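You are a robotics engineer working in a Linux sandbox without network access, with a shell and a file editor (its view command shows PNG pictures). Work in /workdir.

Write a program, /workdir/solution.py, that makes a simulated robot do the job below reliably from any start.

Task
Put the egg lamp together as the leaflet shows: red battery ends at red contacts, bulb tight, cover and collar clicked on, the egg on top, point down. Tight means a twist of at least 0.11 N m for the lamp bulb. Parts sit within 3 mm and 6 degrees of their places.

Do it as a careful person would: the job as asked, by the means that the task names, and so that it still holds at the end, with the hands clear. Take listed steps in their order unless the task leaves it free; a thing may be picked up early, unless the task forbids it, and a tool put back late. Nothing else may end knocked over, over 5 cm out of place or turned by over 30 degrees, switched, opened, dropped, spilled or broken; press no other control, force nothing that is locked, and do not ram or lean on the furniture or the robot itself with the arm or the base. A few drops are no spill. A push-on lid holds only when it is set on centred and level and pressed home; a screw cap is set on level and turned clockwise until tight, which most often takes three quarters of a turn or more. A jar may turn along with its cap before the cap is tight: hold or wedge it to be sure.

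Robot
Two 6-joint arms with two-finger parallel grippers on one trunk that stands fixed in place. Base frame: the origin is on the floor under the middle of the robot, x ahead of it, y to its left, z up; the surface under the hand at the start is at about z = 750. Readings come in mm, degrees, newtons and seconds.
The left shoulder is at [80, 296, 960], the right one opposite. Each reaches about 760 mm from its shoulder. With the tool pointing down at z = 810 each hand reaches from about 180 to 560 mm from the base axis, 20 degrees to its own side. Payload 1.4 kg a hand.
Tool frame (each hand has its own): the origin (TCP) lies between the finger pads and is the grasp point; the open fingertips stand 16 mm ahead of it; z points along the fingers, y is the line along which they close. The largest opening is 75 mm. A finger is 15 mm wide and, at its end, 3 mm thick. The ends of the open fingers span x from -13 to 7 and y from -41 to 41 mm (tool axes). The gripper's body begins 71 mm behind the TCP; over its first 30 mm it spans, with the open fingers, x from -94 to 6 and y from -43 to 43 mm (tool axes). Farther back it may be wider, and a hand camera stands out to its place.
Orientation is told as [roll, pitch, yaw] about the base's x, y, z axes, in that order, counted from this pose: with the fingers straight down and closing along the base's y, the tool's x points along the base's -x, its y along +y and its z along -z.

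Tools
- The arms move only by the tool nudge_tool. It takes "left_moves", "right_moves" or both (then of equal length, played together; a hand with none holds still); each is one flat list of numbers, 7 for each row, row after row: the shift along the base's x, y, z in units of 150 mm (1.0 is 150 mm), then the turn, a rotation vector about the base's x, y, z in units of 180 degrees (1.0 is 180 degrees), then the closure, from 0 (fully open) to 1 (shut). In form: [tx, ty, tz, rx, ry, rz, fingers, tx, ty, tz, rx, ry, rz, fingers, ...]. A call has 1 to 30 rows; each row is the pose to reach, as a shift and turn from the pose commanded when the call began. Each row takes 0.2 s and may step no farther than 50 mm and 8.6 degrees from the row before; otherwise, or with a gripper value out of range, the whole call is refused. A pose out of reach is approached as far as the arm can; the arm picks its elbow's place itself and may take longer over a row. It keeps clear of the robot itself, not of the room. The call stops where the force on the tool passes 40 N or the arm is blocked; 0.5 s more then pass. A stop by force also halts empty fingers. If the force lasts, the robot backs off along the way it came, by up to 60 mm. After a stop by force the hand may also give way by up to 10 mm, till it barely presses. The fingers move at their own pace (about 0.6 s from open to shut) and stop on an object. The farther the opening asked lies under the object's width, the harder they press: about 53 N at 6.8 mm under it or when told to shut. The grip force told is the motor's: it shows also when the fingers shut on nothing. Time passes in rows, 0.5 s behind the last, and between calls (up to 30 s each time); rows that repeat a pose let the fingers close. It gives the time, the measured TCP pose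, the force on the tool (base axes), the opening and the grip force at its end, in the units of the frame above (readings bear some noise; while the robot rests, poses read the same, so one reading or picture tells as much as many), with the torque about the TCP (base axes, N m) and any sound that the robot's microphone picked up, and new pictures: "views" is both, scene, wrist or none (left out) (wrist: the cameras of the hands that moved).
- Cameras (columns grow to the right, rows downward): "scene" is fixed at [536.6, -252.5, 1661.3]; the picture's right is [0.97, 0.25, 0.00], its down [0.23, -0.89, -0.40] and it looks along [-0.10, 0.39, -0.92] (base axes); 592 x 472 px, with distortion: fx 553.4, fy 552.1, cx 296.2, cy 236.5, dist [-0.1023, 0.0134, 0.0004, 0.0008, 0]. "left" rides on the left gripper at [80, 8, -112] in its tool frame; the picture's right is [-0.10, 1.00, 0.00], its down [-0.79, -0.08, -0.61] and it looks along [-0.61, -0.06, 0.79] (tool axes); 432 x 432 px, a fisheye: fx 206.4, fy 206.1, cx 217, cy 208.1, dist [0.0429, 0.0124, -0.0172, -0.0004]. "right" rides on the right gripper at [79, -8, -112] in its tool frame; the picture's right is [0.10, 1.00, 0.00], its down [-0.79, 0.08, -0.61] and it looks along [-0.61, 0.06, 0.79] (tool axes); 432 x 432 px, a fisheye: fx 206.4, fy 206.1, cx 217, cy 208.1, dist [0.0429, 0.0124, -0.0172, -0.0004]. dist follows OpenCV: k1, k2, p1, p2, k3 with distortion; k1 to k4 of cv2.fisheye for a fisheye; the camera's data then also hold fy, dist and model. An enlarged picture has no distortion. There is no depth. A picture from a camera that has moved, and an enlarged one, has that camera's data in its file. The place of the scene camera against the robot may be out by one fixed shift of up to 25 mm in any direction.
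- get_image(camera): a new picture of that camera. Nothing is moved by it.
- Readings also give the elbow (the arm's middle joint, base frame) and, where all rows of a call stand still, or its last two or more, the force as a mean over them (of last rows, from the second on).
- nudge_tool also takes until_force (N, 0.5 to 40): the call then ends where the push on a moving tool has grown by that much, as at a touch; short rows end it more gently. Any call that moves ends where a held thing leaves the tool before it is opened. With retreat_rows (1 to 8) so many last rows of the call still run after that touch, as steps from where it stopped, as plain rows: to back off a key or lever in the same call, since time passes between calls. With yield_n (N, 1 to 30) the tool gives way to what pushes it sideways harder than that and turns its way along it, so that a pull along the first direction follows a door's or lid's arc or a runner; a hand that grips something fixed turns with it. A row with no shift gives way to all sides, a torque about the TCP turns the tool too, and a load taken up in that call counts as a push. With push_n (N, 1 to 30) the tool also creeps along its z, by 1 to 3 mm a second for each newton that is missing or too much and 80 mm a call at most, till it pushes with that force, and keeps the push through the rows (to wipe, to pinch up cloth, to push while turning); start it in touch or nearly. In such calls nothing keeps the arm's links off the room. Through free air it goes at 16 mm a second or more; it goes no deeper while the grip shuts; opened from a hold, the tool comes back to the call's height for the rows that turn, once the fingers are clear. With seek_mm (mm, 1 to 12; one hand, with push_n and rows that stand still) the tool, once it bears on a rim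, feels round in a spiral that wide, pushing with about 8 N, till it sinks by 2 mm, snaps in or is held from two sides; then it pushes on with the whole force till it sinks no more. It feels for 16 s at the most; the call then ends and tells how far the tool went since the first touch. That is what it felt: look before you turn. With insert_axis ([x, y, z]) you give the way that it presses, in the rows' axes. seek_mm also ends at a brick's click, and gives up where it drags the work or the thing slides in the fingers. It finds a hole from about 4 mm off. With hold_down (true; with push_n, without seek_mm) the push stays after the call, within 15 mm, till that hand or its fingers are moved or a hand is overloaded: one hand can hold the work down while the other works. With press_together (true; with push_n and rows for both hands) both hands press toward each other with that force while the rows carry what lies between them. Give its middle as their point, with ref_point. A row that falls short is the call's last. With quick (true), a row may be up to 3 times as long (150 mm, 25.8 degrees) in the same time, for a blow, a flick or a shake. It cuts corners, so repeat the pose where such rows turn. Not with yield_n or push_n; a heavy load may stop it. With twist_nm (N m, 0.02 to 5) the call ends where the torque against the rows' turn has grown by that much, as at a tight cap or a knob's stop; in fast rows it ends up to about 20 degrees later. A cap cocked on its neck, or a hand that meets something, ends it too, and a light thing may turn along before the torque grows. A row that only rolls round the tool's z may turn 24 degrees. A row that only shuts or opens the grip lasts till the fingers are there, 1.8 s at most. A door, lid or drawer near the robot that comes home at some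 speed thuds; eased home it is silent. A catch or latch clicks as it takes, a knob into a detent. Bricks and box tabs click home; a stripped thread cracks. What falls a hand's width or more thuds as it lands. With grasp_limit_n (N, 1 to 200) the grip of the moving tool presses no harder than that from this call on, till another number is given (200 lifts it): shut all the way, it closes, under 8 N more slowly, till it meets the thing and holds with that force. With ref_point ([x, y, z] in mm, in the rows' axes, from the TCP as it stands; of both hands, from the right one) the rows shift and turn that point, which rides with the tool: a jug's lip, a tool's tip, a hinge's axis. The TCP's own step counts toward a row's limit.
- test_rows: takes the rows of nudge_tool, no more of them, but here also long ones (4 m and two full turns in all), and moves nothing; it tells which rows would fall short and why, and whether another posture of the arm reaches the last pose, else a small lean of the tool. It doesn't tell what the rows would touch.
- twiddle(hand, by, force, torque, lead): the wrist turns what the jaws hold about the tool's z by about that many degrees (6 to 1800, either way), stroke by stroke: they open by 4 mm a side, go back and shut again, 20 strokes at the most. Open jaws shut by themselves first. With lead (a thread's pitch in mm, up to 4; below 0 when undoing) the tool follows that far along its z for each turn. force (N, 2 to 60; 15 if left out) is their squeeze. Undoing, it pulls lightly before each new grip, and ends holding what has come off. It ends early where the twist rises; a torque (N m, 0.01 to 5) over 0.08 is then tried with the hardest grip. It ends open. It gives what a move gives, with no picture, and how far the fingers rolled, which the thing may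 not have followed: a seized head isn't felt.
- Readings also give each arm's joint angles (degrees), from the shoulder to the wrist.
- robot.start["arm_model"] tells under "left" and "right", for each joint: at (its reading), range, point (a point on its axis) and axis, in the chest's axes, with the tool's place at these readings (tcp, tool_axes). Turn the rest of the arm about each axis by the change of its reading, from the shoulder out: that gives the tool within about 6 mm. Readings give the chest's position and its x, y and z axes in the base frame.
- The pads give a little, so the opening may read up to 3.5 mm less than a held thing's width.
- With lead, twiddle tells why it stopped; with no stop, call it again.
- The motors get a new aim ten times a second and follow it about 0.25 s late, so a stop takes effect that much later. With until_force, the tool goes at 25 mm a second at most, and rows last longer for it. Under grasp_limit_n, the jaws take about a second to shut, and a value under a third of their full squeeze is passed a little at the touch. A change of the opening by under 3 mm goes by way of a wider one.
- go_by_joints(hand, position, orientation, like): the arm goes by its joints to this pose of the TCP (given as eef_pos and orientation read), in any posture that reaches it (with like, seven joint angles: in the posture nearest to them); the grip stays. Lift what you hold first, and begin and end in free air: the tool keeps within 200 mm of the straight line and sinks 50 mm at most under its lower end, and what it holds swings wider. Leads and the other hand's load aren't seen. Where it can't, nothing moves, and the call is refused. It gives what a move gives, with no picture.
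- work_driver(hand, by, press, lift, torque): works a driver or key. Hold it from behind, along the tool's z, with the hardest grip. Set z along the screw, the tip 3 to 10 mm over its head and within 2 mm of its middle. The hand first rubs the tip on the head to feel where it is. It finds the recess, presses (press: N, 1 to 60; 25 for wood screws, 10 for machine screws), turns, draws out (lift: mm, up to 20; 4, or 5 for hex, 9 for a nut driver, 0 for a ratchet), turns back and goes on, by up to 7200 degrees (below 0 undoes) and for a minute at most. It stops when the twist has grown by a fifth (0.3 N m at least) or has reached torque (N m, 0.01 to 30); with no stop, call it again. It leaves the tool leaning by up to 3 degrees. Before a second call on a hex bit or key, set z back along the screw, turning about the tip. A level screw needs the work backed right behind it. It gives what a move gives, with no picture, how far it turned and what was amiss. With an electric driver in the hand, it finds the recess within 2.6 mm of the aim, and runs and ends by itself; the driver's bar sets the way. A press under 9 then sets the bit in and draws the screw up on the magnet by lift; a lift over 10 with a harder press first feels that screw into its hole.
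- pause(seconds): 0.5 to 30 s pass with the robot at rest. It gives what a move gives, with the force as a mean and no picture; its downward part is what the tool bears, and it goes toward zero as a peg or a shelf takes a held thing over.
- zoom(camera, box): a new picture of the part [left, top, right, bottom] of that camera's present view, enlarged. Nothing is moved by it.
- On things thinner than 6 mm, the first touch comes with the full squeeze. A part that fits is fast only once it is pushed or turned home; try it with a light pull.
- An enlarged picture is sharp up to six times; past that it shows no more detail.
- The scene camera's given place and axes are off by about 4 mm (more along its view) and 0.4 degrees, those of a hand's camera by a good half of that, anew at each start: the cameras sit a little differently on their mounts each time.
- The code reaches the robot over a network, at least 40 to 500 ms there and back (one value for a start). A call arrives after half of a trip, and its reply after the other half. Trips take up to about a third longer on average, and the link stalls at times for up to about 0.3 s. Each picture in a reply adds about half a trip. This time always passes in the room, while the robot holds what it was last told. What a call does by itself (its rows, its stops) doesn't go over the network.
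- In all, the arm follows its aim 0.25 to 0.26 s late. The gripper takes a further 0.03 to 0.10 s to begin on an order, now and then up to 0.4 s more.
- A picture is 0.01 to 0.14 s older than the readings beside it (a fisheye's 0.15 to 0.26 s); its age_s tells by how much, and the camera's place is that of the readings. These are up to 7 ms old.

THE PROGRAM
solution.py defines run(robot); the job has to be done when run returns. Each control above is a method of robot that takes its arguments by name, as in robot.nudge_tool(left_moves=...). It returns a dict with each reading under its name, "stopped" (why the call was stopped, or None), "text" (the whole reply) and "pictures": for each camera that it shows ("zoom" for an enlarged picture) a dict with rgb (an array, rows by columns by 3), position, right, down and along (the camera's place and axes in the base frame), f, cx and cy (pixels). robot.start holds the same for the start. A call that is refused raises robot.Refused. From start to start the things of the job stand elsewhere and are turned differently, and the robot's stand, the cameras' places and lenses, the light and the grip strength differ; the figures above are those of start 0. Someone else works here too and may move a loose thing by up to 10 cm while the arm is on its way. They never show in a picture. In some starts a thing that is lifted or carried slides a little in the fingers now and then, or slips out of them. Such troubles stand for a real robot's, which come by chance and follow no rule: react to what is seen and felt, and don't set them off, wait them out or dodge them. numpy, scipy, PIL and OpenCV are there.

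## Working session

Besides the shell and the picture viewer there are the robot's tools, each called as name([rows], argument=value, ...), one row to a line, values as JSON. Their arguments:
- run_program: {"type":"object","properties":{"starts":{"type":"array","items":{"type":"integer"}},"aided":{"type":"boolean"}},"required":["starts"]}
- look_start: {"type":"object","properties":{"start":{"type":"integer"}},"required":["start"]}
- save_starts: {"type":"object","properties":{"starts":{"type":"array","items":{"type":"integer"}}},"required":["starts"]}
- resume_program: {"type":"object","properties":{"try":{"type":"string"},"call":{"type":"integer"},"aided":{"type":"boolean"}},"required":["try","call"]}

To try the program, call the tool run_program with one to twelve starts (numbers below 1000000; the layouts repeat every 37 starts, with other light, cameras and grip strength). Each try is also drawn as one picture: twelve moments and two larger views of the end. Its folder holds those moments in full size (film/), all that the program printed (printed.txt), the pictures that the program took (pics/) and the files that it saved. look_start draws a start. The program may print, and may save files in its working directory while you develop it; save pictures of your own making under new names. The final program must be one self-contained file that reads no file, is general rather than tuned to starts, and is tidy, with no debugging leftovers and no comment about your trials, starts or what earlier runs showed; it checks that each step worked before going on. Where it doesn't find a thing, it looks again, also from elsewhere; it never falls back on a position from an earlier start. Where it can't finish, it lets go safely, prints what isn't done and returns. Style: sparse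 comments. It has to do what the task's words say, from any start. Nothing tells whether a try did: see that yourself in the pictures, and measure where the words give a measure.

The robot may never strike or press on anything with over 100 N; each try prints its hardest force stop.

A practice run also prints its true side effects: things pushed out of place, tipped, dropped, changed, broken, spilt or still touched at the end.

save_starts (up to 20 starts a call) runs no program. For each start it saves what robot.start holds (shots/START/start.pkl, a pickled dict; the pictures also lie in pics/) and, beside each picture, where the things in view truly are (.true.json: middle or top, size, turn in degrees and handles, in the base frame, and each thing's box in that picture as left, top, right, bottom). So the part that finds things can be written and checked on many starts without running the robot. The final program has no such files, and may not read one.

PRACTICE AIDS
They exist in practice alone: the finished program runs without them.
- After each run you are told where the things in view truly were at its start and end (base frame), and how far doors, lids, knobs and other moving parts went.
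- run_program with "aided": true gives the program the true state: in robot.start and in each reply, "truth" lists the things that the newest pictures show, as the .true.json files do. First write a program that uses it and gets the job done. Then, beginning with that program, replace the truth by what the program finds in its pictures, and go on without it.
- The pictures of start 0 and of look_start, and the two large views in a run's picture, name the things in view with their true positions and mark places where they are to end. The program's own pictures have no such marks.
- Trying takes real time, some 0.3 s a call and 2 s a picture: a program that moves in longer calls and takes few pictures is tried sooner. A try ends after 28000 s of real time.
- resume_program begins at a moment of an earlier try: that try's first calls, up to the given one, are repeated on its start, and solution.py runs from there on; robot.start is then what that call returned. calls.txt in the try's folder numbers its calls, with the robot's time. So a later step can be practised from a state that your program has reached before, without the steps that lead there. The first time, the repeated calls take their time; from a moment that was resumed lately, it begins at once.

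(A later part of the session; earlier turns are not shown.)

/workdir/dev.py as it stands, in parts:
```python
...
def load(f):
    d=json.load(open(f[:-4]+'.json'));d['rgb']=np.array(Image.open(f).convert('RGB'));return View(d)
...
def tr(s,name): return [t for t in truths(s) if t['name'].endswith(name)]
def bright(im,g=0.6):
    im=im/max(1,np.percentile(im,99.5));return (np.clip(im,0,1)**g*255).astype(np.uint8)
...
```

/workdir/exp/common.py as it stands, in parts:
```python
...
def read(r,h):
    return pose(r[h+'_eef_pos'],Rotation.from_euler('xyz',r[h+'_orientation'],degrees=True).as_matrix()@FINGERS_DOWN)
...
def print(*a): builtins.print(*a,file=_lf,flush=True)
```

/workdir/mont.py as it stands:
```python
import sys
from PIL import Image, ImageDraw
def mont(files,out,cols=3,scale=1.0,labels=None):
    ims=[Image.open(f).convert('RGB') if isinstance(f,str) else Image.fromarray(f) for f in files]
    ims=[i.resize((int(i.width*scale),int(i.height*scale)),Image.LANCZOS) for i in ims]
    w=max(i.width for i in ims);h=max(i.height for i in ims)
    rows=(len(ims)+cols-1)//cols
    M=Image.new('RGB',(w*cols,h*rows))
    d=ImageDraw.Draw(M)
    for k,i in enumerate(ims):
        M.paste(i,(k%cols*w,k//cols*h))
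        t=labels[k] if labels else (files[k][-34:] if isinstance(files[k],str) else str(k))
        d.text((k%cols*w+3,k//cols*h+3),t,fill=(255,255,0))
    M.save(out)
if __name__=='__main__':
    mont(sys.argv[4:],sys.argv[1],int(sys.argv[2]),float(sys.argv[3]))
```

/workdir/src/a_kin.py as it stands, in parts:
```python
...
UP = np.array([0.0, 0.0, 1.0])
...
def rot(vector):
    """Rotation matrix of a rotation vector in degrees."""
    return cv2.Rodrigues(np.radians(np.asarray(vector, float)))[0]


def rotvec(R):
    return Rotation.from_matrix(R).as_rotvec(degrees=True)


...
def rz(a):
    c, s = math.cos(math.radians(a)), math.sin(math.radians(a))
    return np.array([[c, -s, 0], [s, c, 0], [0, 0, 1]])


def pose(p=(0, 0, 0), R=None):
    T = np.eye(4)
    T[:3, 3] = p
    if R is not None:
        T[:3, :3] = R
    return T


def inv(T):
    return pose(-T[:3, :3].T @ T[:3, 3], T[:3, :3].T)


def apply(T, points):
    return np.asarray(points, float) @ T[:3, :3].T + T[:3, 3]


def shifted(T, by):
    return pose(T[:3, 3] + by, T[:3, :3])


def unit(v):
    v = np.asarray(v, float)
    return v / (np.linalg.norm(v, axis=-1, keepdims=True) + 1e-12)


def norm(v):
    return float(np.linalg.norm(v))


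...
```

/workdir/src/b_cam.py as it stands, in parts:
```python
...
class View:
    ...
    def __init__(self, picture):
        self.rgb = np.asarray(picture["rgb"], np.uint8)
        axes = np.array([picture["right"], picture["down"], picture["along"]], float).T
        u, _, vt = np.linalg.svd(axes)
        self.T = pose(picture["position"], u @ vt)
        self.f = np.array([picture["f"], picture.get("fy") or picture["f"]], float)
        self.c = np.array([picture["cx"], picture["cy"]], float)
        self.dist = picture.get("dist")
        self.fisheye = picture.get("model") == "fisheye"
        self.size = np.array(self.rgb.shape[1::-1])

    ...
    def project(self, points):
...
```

View /workdir/tmp/a.png

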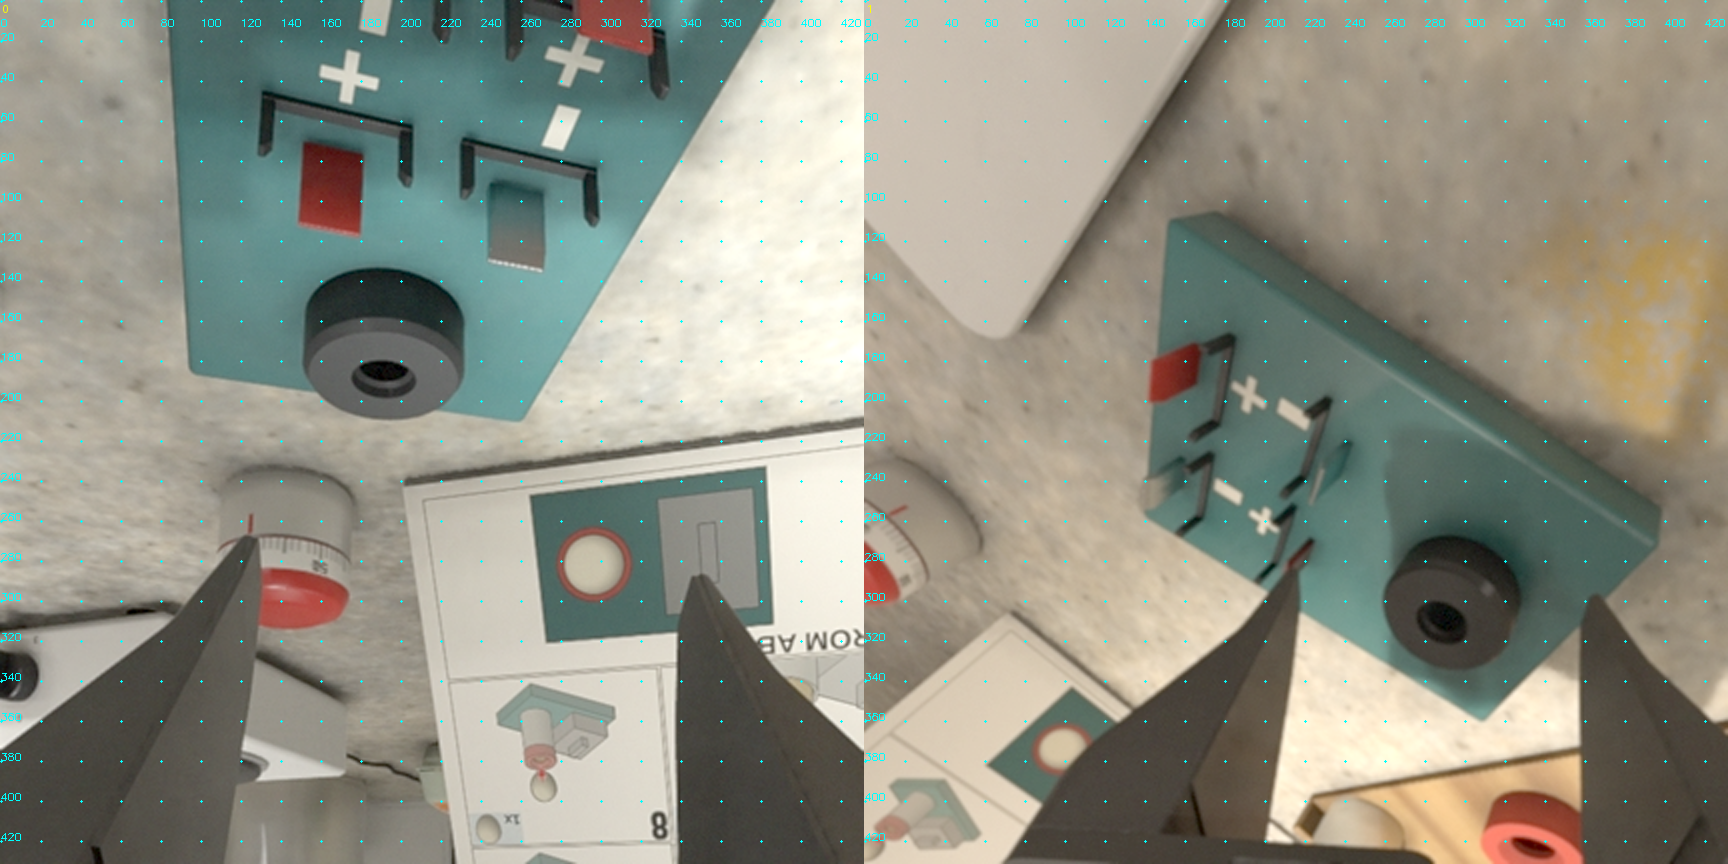

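```bash
cd /workdir; cat > src/c_shape.py <<'E'


# ---------------------------------------------------------------- solids and their outlines

def circle(r, z, step):
    a = np.linspace(0, 2 * np.pi, max(8, int(2 * np.pi * r / step)), endpoint=False)
    c, s = np.cos(a), np.sin(a)
    return np.c_[r * c, r * s, z + 0 * a], np.c_[-s, c, 0 * a]


def segment(a, b, step):
    a, b = np.asarray(a, float), np.asarray(b, float)
    n = max(1, int(norm(b - a) / step))
    return a + (b - a) * ((np.arange(n) + 0.5) / n)[:, None], np.tile(unit(b - a), (n, 1))


class Block:
    """A box whose edges are rounded by `bevel`."""

    def __init__(self, low, high, bevel=0.0, drawn=True):
        self.middle = (np.array(low) + np.array(high)) / 2.0
        self.half = abs(np.array(high) - np.array(low)) / 2.0
        self.bevel, self.drawn = bevel, drawn

    def distance(self, P):
        d = abs(P - self.middle) - self.half
        return np.linalg.norm(np.maximum(d, 0), axis=-1) + np.minimum(d.max(-1), 0)

    def hides(self, P, eye, margin):
        d = eye - P + 1e-9
        half = self.half + margin - (self.bevel if margin < 0 else 0)
        a, b = (self.middle - half - P) / d, (self.middle + half - P) / d
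        near, far = np.minimum(a, b).max(-1), np.maximum(a, b).min(-1)
        return (near < far) & (far > 0) & (near < 1)

    def edges(self, eye, step):
        if not self.drawn:
            return
        e = eye - self.middle
        for k in range(3):
            i, j = (k + 1) % 3, (k + 2) % 3
            for si, sj in ((1, 1), (1, -1), (-1, 1), (-1, -1)):
                faces = int(si * e[i] > self.half[i]) + int(sj * e[j] > self.half[j])
                if faces == 0 or (faces == 2 and self.bevel > 1.2):
                    continue
                out, along = np.zeros(3), np.zeros(3)
                out[i], out[j], along[k] = si, sj, self.half[k] - self.bevel
                core = out * (self.half - self.bevel)
                n = unit(np.cross(along, e - core)) if faces == 1 else unit(out)
                p = self.middle + core + self.bevel * n * np.sign(n @ out)
                if along[k] > 2.5:
                    yield segment(p - along, p + along, step)


class Turned:
    """A solid of revolution about z, from a closed (r, z) outline, with circles drawn at `rings`."""

    CELL = 0.25

    def __init__(self, outline, rings=(), at=(0, 0, 0), drawn=True):
        self.outline = np.array(outline, float)
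        self.rings, self.at, self.drawn = rings, np.array(at, float), drawn
        self.low = np.array([0.0, self.outline[:, 1].min() - 6])
        self.high = self.outline.max(0) + 6
        filled = np.zeros(((self.high - self.low) / self.CELL + 2).astype(int)[::-1], np.uint8)
        cv2.fillPoly(filled, [np.round((self.outline - self.low) / self.CELL).astype(np.int32)], 1)
        outside, inside = ndimage.distance_transform_edt(1 - filled), ndimage.distance_transform_edt(filled)
        self.field = (outside - np.maximum(inside - 1, 0)) * self.CELL
        self.span = math.hypot(2 * self.high[0] - 12, self.high[1] - self.low[1] - 12)

    def distance(self, P):
        P = P - self.at
        rz_ = np.stack([np.hypot(P[..., 0], P[..., 1]), P[..., 2]], -1)
        near = np.clip(rz_, self.low, self.high)
        i = np.round((near - self.low) / self.CELL).astype(int)
        return self.field[i[..., 1], i[..., 0]] + np.linalg.norm(rz_ - near, axis=-1)

    def hides(self, P, eye, margin):
        d = unit(eye - P)
        centre = self.at + UP * (self.low[1] + self.high[1]) / 2
        t = ((centre - P) * d).sum(-1)
        close = np.linalg.norm(P + d * np.maximum(t, 0)[:, None] - centre, axis=-1) < self.span / 2 + 3
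        steps = np.maximum(t[close, None] + np.arange(-self.span / 2, self.span / 2, 1.5), 1.0)
        hidden = np.zeros(len(P), bool)
        hidden[close] = (self.distance(P[close, None] + d[close, None] * steps[..., None]) < margin).any(1)
        return hidden

    def silhouette(self, eye, step):
        """Outline of the convex hull: the points where planes through the eye touch it."""
        e = eye - self.at
        look = unit(UP * self.outline[:, 1].mean() - e)
        a = unit(np.cross(look, [0.01, 0.02, 1.0]))
        b = np.cross(look, a)
        turn = np.linspace(0, 2 * np.pi, 120, endpoint=False)
        ring = np.c_[np.cos(turn), np.sin(turn), 0 * turn]
        P = (self.outline[:, 0, None, None] * ring + self.outline[:, 1, None, None] * UP).reshape(-1, 3)
        flat = np.c_[(P - e) @ a, (P - e) @ b] / ((P - e) @ look)[:, None] * norm(e)
        hull = cv2.convexHull(flat.astype(np.float32), returnPoints=False)[:, 0]
        hull = np.r_[hull, hull[0]]
        way = np.r_[0, np.cumsum(np.linalg.norm(np.diff(flat[hull], axis=0), axis=1))]
        at = np.linspace(0, way[-1], max(8, int(way[-1] / step)), endpoint=False)

        def along(values, s):
            return np.stack([np.interp(s % way[-1], way, v) for v in values[hull].T], -1)

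        tangent = along(flat, at + 0.7) - along(flat, at - 0.7)
        return along(P, at) + self.at, unit(tangent @ np.array([a, b]))

    def edges(self, eye, step):
        if not self.drawn:
            return
        rim = self.silhouette(eye, step)
        yield rim
        for r, z in self.rings:
            P, tangent = circle(r, z, step)
            P = P + self.at
            apart = np.linalg.norm(unit(P - eye)[:, None] - unit(rim[0] - eye), axis=-1).min(1)
            own = apart * norm(eye - self.at) > 0.55 * step
            yield P[own], tangent[own]


class Shape:
    """Solids and printed lines that move as one."""

    def __init__(self, solids, lines=(), step=2.0):
        self.solids, self.lines, self.step = solids, lines, step

    def distance(self, P):
        return np.min([s.distance(P) for s in self.solids], axis=0)

    def hides(self, P, eye, margin=-0.3):
        hidden = np.zeros(len(P), bool)
        for s in self.solids:
            hidden[~hidden] = s.hides(P[~hidden], eye, margin)
        return hidden

    def edges(self, eye, coarser=1.0):
        """Points and tangents of the edges that show from `eye`, in the shape's frame."""
        step = self.step * coarser
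        runs = [run for s in self.solids for run in s.edges(eye, step)]
        runs += [segment(a, b, step / 2) for a, b in self.lines]
        P, tangent = np.concatenate([r[0] for r in runs]), np.concatenate([r[1] for r in runs])
        shown = ~self.hides(P, eye)
        return P[shown], tangent[shown]
E
cat > src/e_fit.py <<'E'


# ---------------------------------------------------------------- fitting shapes to pictures

def sample(image, pixels):
    p = np.asarray(pixels, np.float32)
    flat = p.reshape(-1, 2)
    pad = -len(flat) % 1024
    grid = np.r_[flat, np.zeros((pad, 2), np.float32)].reshape(-1, 1024, 2)
    out = cv2.remap(image, grid, None, cv2.INTER_LINEAR, borderMode=cv2.BORDER_REPLICATE)
    return out.reshape(len(flat) + pad, -1)[:len(flat)].reshape(p.shape[:-1] + image.shape[2:])


def tones(view):
    """Log brightness, redness and yellowness; shadows barely change the last two."""
    if not hasattr(view, "tones"):
        smooth = cv2.GaussianBlur(view.rgb.astype(np.float32), (0, 0), 0.8)
        r, g, b = np.log(smooth + 14.0).transpose(2, 0, 1)
        view.tones = np.dstack([(r + g + b) / 3, 1.6 * (r - g), 1.6 * (g - b)])
    return view.tones


def grain(view, blur):
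    """Edge direction as a doubled angle, of length 0 to 1 by the edge's strength."""
    if not hasattr(view, "grain"):
        gx, gy = (cv2.Sobel(tones(view), cv2.CV_32F, i, 1 - i, scale=0.125) for i in (1, 0))
        xx, xy, yy = (gx * gx).sum(-1), (gx * gy).sum(-1), (gy * gy).sum(-1)
        view.grain = np.dstack([xx - yy, 2 * xy]) / (xx + yy + 0.03 ** 2)[..., None]
    return cv2.GaussianBlur(view.grain, (0, 0), blur)


def showing(view, P, screens):
    """Which points lie in the picture and behind none of the screens (shape, pose)."""
    ok = view.inside(view.project(P), 3) & ((P - view.T[:3, 3]) @ view.T[:3, 2] > 10)
    for shape, T in screens:
        back = inv(T)
        ok[ok] = ~shape.hides(apply(back, P[ok]), apply(back, view.T[:3, 3]), 1.0)
    return ok


def outline(view, shape, T, screens=(), coarser=1.0):
    P, tangent = shape.edges(apply(inv(T), view.T[:3, 3]), coarser)
    ok = showing(view, apply(T, P), screens)
    return P[ok], tangent[ok]


def normals(view, T, P, tangent):
    u = view.project(apply(T, P))
    t = unit(view.project(apply(T, P + 0.2 * tangent)) - u)
    return u, np.stack([-t[..., 1], t[..., 0]], -1)


def edge_offsets(view, u, n, sigma):
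    """For each point: how far along its normal the nearest clear edge lies, and how surely."""
    reach = math.ceil(2.5 * sigma + 2)
    d = np.arange(-reach, reach + 0.01, 0.5)
    t = np.c_[n[:, 1], -n[:, 0]]
    lines = u[:, None, None] + n[:, None, None] * d[:, None] + t[:, None, None] * np.array([-1.5, 0, 1.5])[:, None, None]
    values = sample(tones(view), lines)
    across = (np.gradient(values.mean(1), 0.5, axis=1) ** 2).sum(-1)
    along = (((values[:, 2] - values[:, 0]) / 3) ** 2).sum(-1)
    g = ndimage.gaussian_filter1d(np.sqrt(np.maximum(across - 2 * along, 0)), 1.0, axis=1)
    before, here, after = g[:, :-2], g[:, 1:-1], g[:, 2:]
    peak = (here >= before) & (here > after)
    at = d[1:-1] + 0.25 * (after - before) / np.maximum(2 * here - before - after, 1e-9) * peak
    clear = here ** 2 / (here ** 2 + 0.02 ** 2) * peak * np.exp(-0.5 * (at / sigma) ** 2)
    best = np.argmax(clear * np.sqrt(here), axis=1)[:, None]
    return np.take_along_axis(at, best, 1)[:, 0], np.take_along_axis(clear, best, 1)[:, 0]


def spread(shift, turn, axes=None):
    """Information matrix of a pose known within so many mm and degrees along the given axes."""
    sd = np.r_[np.broadcast_to(shift, 3), np.broadcast_to(turn, 3)].astype(float)
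    A = np.kron(np.eye(2), np.eye(3) if axes is None else axes)
    return A @ np.diag(sd ** -2) @ A.T


def difference(T, T0):
    return np.r_[T[:3, 3] - T0[:3, 3], rotvec(T[:3, :3] @ T0[:3, :3].T)]


def stepped(T, x):
    return pose(T[:3, 3] + x[:3], rot(x[3:]) @ T[:3, :3])


class Fit:
    def __init__(self, T, score, count, information):
        self.T, self.score, self.count, self.information = T, score, count, information


def refine(views, shape, T, prior, expected=None, screens=(), sigmas=(5, 3, 2, 1.4, 1.0)):
    """Draw the shape's outline onto the edges of the pictures."""
    expected = T if expected is None else expected
    H, sure = np.zeros((6, 6)), []
    for sigma in sigmas:
        shown = [(v,) + outline(v, shape, T, list(screens) + v.screens) for v in views]
        shown = [s for s in shown if len(s[1]) > 5]
        for _ in range(3):
            H, pull, sure = np.zeros((6, 6)), np.zeros(6), []
            for view, P, tangent in shown:
                u, n = normals(view, T, P, tangent)
                offset, weight = edge_offsets(view, u, n, sigma)
                W = apply(T, P)
                J = np.stack([((view.project(W + 0.1 * e) - u) * n).sum(-1) * 10 for e in np.eye(3)], -1)
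                J = np.c_[J, np.cross(W - T[:3, 3], J) * math.pi / 180]
                H += J.T @ (J * weight[:, None]) / 4
                pull += J.T @ (weight * offset) / 4
                sure.extend(weight)
            T = stepped(T, np.linalg.solve(H + prior, pull - prior @ difference(T, expected)))
    return Fit(T, float(np.mean(sure)) if sure else 0.0, len(sure), H)


def sweep(view, shape, poses, shifts, blur, screens=(), coarser=2.0):
    """How well the outline meets edges, for each of the poses under each of the shifts."""
    field = grain(view, blur)
    scores = np.zeros((len(poses), len(shifts)))
    for i, T in enumerate(poses):
        P, tangent = outline(view, shape, T, list(screens) + view.screens, coarser)
        if len(P) > 5:
            u, n = normals(view, T, P, tangent)
            W = apply(T, P)
            J = np.stack([(view.project(W + 5 * e) - view.project(W - 5 * e)) / 10 for e in np.eye(3)])
            moved = u.astype(np.float32) + np.tensordot(shifts.astype(np.float32), J.astype(np.float32), 1)
            want = np.c_[n[:, 0] ** 2 - n[:, 1] ** 2, 2 * n[:, 0] * n[:, 1]]
            scores[i] = sample(field, moved).reshape(len(shifts), -1) @ want.ravel().astype(np.float32) / len(P)
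    return scores


def lattice(reach, step, axes=None):
    g = np.arange(-math.ceil(reach / step), math.ceil(reach / step) + 1) * step
    x, y = np.meshgrid(g, g)
    return np.c_[x.ravel(), y.ravel(), 0 * x.ravel()] @ (np.eye(3) if axes is None else axes).T
E
sed -i 's/        self.size = np.array(self.rgb.shape\[1::-1\])/&\n        self.screens = []/' src/b_cam.py
cat >> dev.py <<'E'
def draw(v,items,k=2,crop=None):
    im=cv2.resize(bright(v.rgb),None,fx=k,fy=k,interpolation=cv2.INTER_CUBIC);U=[]
    for it in items:
        sh,T=it[:2]
        P,t=outline(v,sh,T,(list(it[2]) if len(it)>2 else [])+v.screens)
        if not len(P):continue
        u,n=normals(v,T,P,t);o,w=edge_offsets(v,u,n,1.0);U.append(u)
        for p,ww in zip(u,w): cv2.circle(im,tuple(int(x) for x in((p+.5)*k-.5)*8),10,(0,255,0) if ww>.4 else(255,0,255),-1,cv2.LINE_AA,3)
    if crop and U:
        U=np.concatenate(U);c=(U.min(0)+U.max(0))/2*k;r=(U.max(0)-U.min(0)).max()/2*k*1.15
        im=cv2.resize(cv2.getRectSubPix(im,(int(2*r),int(2*r)),tuple(c)),(crop,crop),interpolation=cv2.INTER_AREA)
    return im
def rough(v,sh,T,reach=35,yaws=(0,),prior=None,top=4):
    mm=norm(T[:3,3]-v.T[:3,3])/v.f[0];S=lattice(reach,max(0.8,2.5*mm))
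    Ts=[pose(T[:3,3]+unit(T[:3,3]-v.T[:3,3])*dz,rz(y)@T[:3,:3]) for y in yaws for dz in(-12,-6,0,6,12)]
    sc=sweep(v,sh,Ts,S,2.0);o=np.argsort(-sc.max(1))[:top]
    return max((refine([v],sh,shifted(Ts[i],S[sc[i].argmax()]),spread(10,5) if prior is None else prior,sigmas=(8,5,3,2,1.4,1)) for i in o),key=lambda f:f.score)
def tune(make,par,obs,free=None,rounds=4,steps=(1,.5,.25,.12),prior=None):
    "coordinate search on dimensions; obs=[[view,T]]"
    def score(par,sg,upd=False):
        sh=make(**par);tot=0
        for o in obs:
            f=refine([o[0]],sh,o[1],spread(10,3) if prior is None else prior,sigmas=(sg,))
            tot+=f.score
            if upd:o[1]=f.T
        return tot/len(obs)
    for st in steps:
        sg=max(1,3*st);best=score(par,sg,True);best=score(par,sg,True)
        for k in free or list(par):
            for d in(st,-st):
                n=0
                while n<5:
                    p=dict(par);p[k]+=d;s=score(p,sg)
                    if s>best+2e-4: par=p;best=max(s,score(p,sg,True));n+=1
                    else:break
                if n:break
        print(round(best,3),{k:round(v,2) for k,v in par.items()},flush=True)
    return par
E
cat > g2.py <<'E'
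from dev import *
def make(h=24,bev=2.5,bx=42,br=22,bh=44,hr=9,cx=-42,cy=22,cg=27.6,ct=1.8,cw=7,ch=49,px=17,py=14,pw=3,pt=1.5,ph=39,fh=2,mx=8,hr2=7.5,hd=1.5):
    S=[Block((-85,-57.5,0),(85,57.5,h),bev),Turned([(hr2,h),(br,h),(br,bh),(hr,bh),(hr2,bh-hd)],[(br,bh),(hr,bh)],(bx,0,0))];L=[]
    for s in(1,-1):
        y=s*cy
        for e in(1,-1):
            S.append(Block((cx+e*cg,y-cw,h),(cx+e*(cg+ct),y+cw,ch),drawn=e!=s))
            S.append(Block((cx+e*px-pt,y-py,h),(cx+e*px+pt,y+py,h+fh)))
            for k in(1,-1): S.append(Block((cx+e*px-pt,y+k*py,h),(cx+e*px+pt,y+k*(py+pw),ph)))
            L.append([(cx+s*mx-5,y+e*2.5,h),(cx+s*mx+5,y+e*2.5,h)]);L.append([(cx+s*mx+e*5.3,y-2,h),(cx+s*mx+e*5.3,y+2,h)])
            for k in(1,-1):
                L.append([(cx-s*mx+k*2,y+e*1.3,h),(cx-s*mx+k*5.5,y+e*1.3,h)]);L.append([(cx-s*mx+e*1.3,y+k*2,h),(cx-s*mx+e*1.3,y+k*5.5,h)])
    return Shape(S,L,3.0)
import inspect
par={k:v.default for k,v in inspect.signature(make).parameters.items()}
obs=[]
for s in(0,3,13,14):
    b=tr(s,'base')[0];T=pose(b['centre'][:2]+[750],rz(b['yaw']))
    fs=sorted(glob.glob(f'runs/005_start{s}/pics/*zoom.png'))
    for f in[fs[7],fs[-2],fs[-1]]+(['runs/001_start0/pics/008_zoom.png'] if s==0 else[]):
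        v=load(f);t=time.time();F=rough(v,make(),T,yaws=(-4,0,4));print(f,round(F.score,2),F.count,difference(F.T,T),time.time()-t)
        if F.score>.4:obs.append([v,F.T])
obs=obs[:8]
par=tune(make,par,obs,[k for k in par if k not in('hr2','hd')],steps=(.8,.4,.15))
mont([draw(v,[(make(**par),T)],2,600) for v,T in obs[:6]],'tmp/a.png',3)
E
export OMP_NUM_THREADS=1; time timeout 560 python3 g2.py
```

```text
runs/005_start0/pics/031_zoom.png 0.18 561 [ 46.72   5.56 -15.06  -1.75   0.2    7.71] 0.7013983726501465
runs/005_start0/pics/035_zoom.png 0.23 607 [-34.01 -25.18   3.37   2.8   -0.59   3.96] 0.6704857349395752
runs/005_start0/pics/039_zoom.png 0.64 610 [29.79 14.71 -9.9  -5.37  4.43  4.78] 0.6428961753845215
runs/001_start0/pics/008_zoom.png 0.64 638 [-11.85   2.24   3.2   -0.59  -1.26   0.16] 0.9444704055786133
runs/005_start3/pics/031_zoom.png 0.41 568 [  1.08  -6.92 -17.44   1.     3.36  -1.94] 0.635063886642456
runs/005_start3/pics/036_zoom.png 0.29 597 [-1.94 -3.73 -8.53 -3.71 -4.54  1.19] 0.6340811252593994
runs/005_start3/pics/039_zoom.png 0.71 577 [ 17.7    5.21 -14.51  -0.73   5.98  -1.75] 0.6803853511810303
runs/005_start13/pics/031_zoom.png 0.55 579 [-1.79  4.31  0.16 -0.37  1.27  3.6 ] 0.678037166595459
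runs/005_start13/pics/036_zoom.png 0.63 576 [-1.02  0.72 -0.16 -0.48  1.34  3.25] 0.6698799133300781
runs/005_start13/pics/039_zoom.png 0.68 627 [-2.68  5.49 -1.37 -0.7   1.34  3.58] 0.6669826507568359
runs/005_start14/pics/031_zoom.png 0.44 533 [19.14 10.98  9.79 -0.47 -0.48  0.1 ] 0.6580471992492676
runs/005_start14/pics/035_zoom.png 0.52 594 [10.8   6.87  8.17  0.19 -4.51  0.97] 0.6711404323577881
runs/005_start14/pics/038_zoom.png 0.5 602 [10.16 11.72  8.46  2.6  -3.9   0.49] 0.6894762516021729
0.822 {'h': 25.6, 'bev': 3.3, 'bx': 42.8, 'br': 22.8, 'bh': 44.8, 'hr': 9, 'cx': -42, 'cy': 22, 'cg': 26.8, 'ct': 1.8, 'cw': 7, 'ch': 47.4, 'px': 17, 'py': 13.2, 'pw': 3, 'pt': 1.5, 'ph': 38.2, 'fh': 0.4, 'mx': 8.8, 'hr2': 7.5, 'hd': 1.5}
0.735 {'h': 26.4, 'bev': 4.5, 'bx': 42.8, 'br': 22.8, 'bh': 44.4, 'hr': 8.2, 'cx': -42, 'cy': 22, 'cg': 26.8, 'ct': 1.8, 'cw': 6.6, 'ch': 46.6, 'px': 17, 'py': 13.6, 'pw': 2.2, 'pt': 1.5, 'ph': 38.2, 'fh': -0.0, 'mx': 8.0, 'hr2': 7.5, 'hd': 1.5}
0.711 {'h': 26.25, 'bev': 4.95, 'bx': 42.8, 'br': 22.8, 'bh': 43.8, 'hr': 7.75, 'cx': -42, 'cy': 22, 'cg': 26.8, 'ct': 1.8, 'cw': 6.6, 'ch': 46.6, 'px': 17, 'py': 13.9, 'pw': 2.05, 'pt': 1.5, 'ph': 38.2, 'fh': -0.0, 'mx': 8.3, 'hr2': 7.5, 'hd': 1.5}
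real	0m34.898s
user	0m35.079s
sys	0m0.352s
```

View /workdir/tmp/a.png

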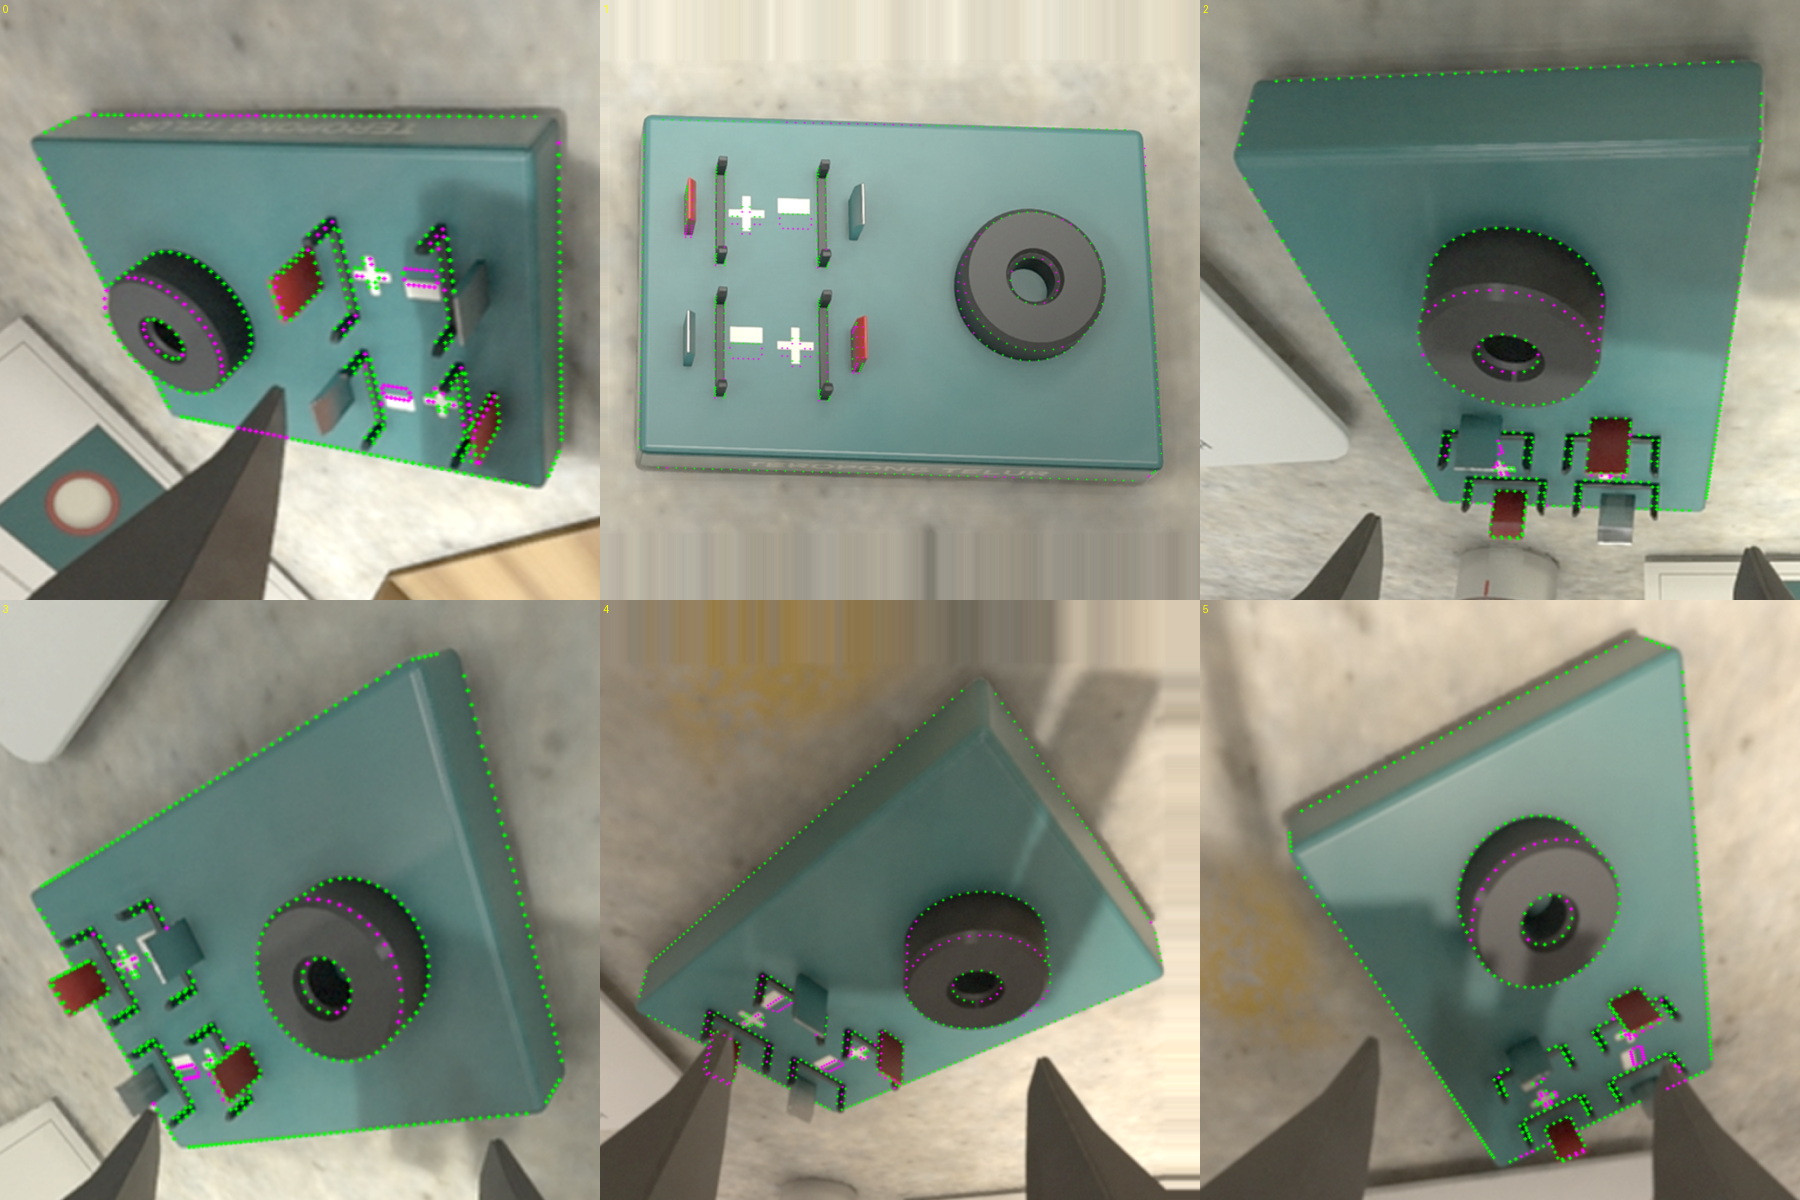

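```bash
cd /workdir; python3 - <<'E'
s=open('src/e_fit.py').read()
a=s.index('def tones(view)');b=s.index('def grain(')
s=s[:a]+'''def smooth(view):
    if not hasattr(view, "smooth"):
        view.smooth = cv2.GaussianBlur(view.rgb.astype(np.float32), (0, 0), 0.7) + 10.0
    return view.smooth


def opponents(rgb):
    r, g, b = rgb[..., 0], rgb[..., 1], rgb[..., 2]
    return np.stack([(r + g + b) / 3, 1.6 * (r - g), 1.6 * (g - b)], -1)


def tones(view):
    """Log brightness, redness and yellowness; shadows barely change the last two."""
    if not hasattr(view, "tones"):
        view.tones = opponents(np.log(smooth(view)))
    return view.tones


'''+s[b:]
s=s.replace("    values = sample(tones(view), lines)\n","    values = sample(smooth(view), lines)\n    values = opponents(values / values.mean((1, 2), keepdims=True))\n")
open('src/e_fit.py','w').write(s)
s=open('dev.py').read()
s=s[:s.index('def rough')]+'''
def rough(v,sh,T,reach=35,yaws=(0,),prior=None,top=6,tilts=((0,0),)):
    mm=norm(T[:3,3]-v.T[:3,3])/v.f[0];S=lattice(reach,max(0.8,2.5*mm))
    Ts=[pose(T[:3,3]+unit(T[:3,3]-v.T[:3,3])*dz,rot([a,b,0])@rz(y)@T[:3,:3]) for y in yaws for dz in(-16,-8,0,8,16) for a,b in tilts]
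    sc=sweep(v,sh,Ts,S,2.5);o=np.argsort(-sc.max(1))[:top]
    return max((refine([v],sh,shifted(Ts[i],S[sc[i].argmax()]),spread(10,5) if prior is None else prior,sigmas=(12,8,5,3,2,1.4,1)) for i in o),key=lambda f:f.score)
import inspect
from scipy.spatial import cKDTree
def defaults(make): return {k:v.default for k,v in inspect.signature(make).parameters.items()}
def tune(make,par,obs,fixed=(),sigmas=(4,3,2,2,1.4,1.4,1),prior=None,sd=2.0):
    free=[k for k in par if k not in fixed];par=dict(par);p0=dict(par);prior=spread(10,3) if prior is None else prior
    for sg in sigmas:
        sh=make(**par);alt=[make(**{**par,k:par[k]+.2}) for k in free];K=len(free);N=K+6*len(obs)
        H=np.zeros((N,N));g=np.zeros(N);H[:K,:K]=np.eye(K)/sd**2;g[:K]=[(p0[k]-par[k])/sd**2 for k in free];sc=[]
        for i,(v,T) in enumerate(obs):
            P,t=outline(v,sh,T,v.screens);u,n=normals(v,T,P,t);o,w=edge_offsets(v,u,n,sg);W=apply(T,P);sc.append(w.mean())
            J=np.stack([((v.project(W+.1*e)-u)*n).sum(-1)*10 for e in np.eye(3)],-1);J=np.c_[J,np.cross(W-T[:3,3],J)*math.pi/180]
            D=[]
            for a in alt:
                P2,t2=a.edges(apply(inv(T),v.T[:3,3]));u2,n2=normals(v,T,P2,t2)
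                d,j=cKDTree(np.c_[P2,n2*6]).query(np.c_[P,n*6])
                x=((u2[j]-u)*unit(n+n2[j])).sum(-1)/.2;x[(d>3)|(abs(x)>2.2*np.linalg.norm(J[:,:3],axis=1))]=0;D.append(x)
            J=np.c_[np.array(D).T,J];ix=np.r_[:K,K+6*i:K+6*i+6]
            H[np.ix_(ix,ix)]+=J.T@(J*w[:,None])/4;g[ix]+=J.T@(w*o)/4;H[K+6*i:K+6*i+6,K+6*i:K+6*i+6]+=prior
        x=np.linalg.solve(H,g)
        for k,d in zip(free,x):par[k]+=d
        for i,o in enumerate(obs):o[1]=refine([o[0]],make(**par),stepped(o[1],x[K+6*i:K+6*i+6]),prior,sigmas=(sg,)).T
    print(np.array(sc),', '.join(f'{k}={v:.2f}' for k,v in par.items()),flush=True)
    return par
'''
open('dev.py','w').write(s)
E
cat > g2.py <<'E'
from dev import *
def make(h=24,bev=2.5,bx=42,br=25,bt=22.5,bc=38,bh=44,hr=9.3,cx=-42,cy=22,cg=27.6,ct=1.8,cw=7,ch=49,px=17,py=14,pw=3,pt=1.5,ph=39,fh=2,mx=8,my=3,mw=2.5,hr2=7.5,hd=3,pl=1.3,ply=0,z0=0):
    S=[Block((-85,-57.5,z0),(85,57.5,h),bev),Turned([(hr2,h),(br,h),(br,bc),(bt,bh),(hr,bh),(hr2,bh-hd)],[(bt,bh),(hr,bh)],(bx,0,0))];L=[]
    for s in(1,-1):
        y=s*cy
        for e in(1,-1):
            S.append(Block((cx+e*cg,y-cw,h),(cx+e*(cg+ct),y+cw,ch),drawn=e!=s))
            S.append(Block((cx+e*px-pt,y-py,h),(cx+e*px+pt,y+py,h+fh)))
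            for k in(1,-1): S.append(Block((cx+e*px-pt,y+k*py,h),(cx+e*px+pt,y+k*(py+pw),ph)))
            L.append([(cx+s*mx-5,y+my+e*mw,h),(cx+s*mx+5,y+my+e*mw,h)]);L.append([(cx+s*mx+e*5.3,y+my-2,h),(cx+s*mx+e*5.3,y+my+2,h)])
            for k in(1,-1):
                L.append([(cx-s*mx+k*2,y+ply+e*pl,h),(cx-s*mx+k*5.5,y+ply+e*pl,h)]);L.append([(cx-s*mx+e*pl,y+k*2,h),(cx-s*mx+e*pl,y+k*5.5,h)])
    return Shape(S,L,3.0)
if __name__=='__main__':
  obs=[]
  for s in(0,3,13,14):
    b=tr(s,'base')[0];T=pose(b['centre'][:2]+[750],rz(b['yaw']))
    fs=sorted(glob.glob(f'runs/005_start{s}/pics/*zoom.png'))
    for f in[fs[7],fs[-2],fs[-1]]+(['runs/001_start0/pics/008_zoom.png'] if s==0 else[]):
        v=load(f);t=time.time();F=rough(v,make(),T,yaws=(-5,0,5),tilts=((0,0),(5,0),(-5,0),(0,5),(0,-5)));print(f,round(F.score,2),F.count,difference(F.T,T))
        if F.score>.45:obs.append([v,F.T])
  par=tune(make,defaults(make),obs,('hr2','hd','z0'))
  mont([draw(v,[(make(**par),T)],3,600) for v,T in obs[:6]],'tmp/a.png',3)
E
export OMP_NUM_THREADS=1; time timeout 560 python3 g2.py
```

```text
runs/005_start0/pics/031_zoom.png 0.2 557 [ 44.12   5.15 -18.86  -6.29   4.37   8.48]
runs/005_start0/pics/035_zoom.png 0.26 615 [-33.99 -25.18   5.34  -1.97   0.79   4.06]
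runs/005_start0/pics/039_zoom.png 0.64 619 [29.53 14.85 -9.32 -5.71  4.47  4.73]
runs/001_start0/pics/008_zoom.png 0.6 659 [-11.81   2.77   2.4   -1.68  -1.58   0.  ]
runs/005_start3/pics/031_zoom.png 0.7 553 [  3.47  -5.51 -15.1   -0.4    6.23  -1.74]
runs/005_start3/pics/036_zoom.png 0.31 607 [  0.2   -7.38 -22.01   3.58   2.92  -2.5 ]
runs/005_start3/pics/039_zoom.png 0.72 602 [ 17.63   5.05 -14.04  -0.7    5.95  -1.78]
runs/005_start13/pics/031_zoom.png 0.6 589 [-2.02  3.9   1.   -0.38  1.29  3.58]
runs/005_start13/pics/036_zoom.png 0.68 589 [-0.94  0.75  0.23  0.1   1.45  3.34]
runs/005_start13/pics/039_zoom.png 0.69 639 [-2.86  5.32 -0.79 -0.45  1.31  3.55]
runs/005_start14/pics/031_zoom.png 0.63 568 [ 8.87  7.9  12.42  1.16 -3.32  0.83]
runs/005_start14/pics/035_zoom.png 0.53 606 [10.18  6.95  9.09  0.51 -4.32  1.08]
runs/005_start14/pics/038_zoom.png 0.54 623 [ 9.94 11.24  9.14  2.42 -3.91  0.2 ]
[0.75 0.85 0.86 0.89 0.77 0.85 0.83 0.85 0.61 0.61] h=25.52, bev=2.49, bx=42.15, br=23.69, bt=21.68, bc=40.97, bh=44.43, hr=9.42, cx=-42.60, cy=22.23, cg=26.68, ct=2.23, cw=6.89, ch=46.79, px=17.13, py=13.96, pw=2.38, pt=1.61, ph=39.00, fh=0.38, mx=8.09, my=4.20, mw=2.73, hr2=7.50, hd=3.00, pl=1.43, ply=1.07, z0=0.00
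real	0m45.433s
user	0m47.618s
sys	0m0.696s
```

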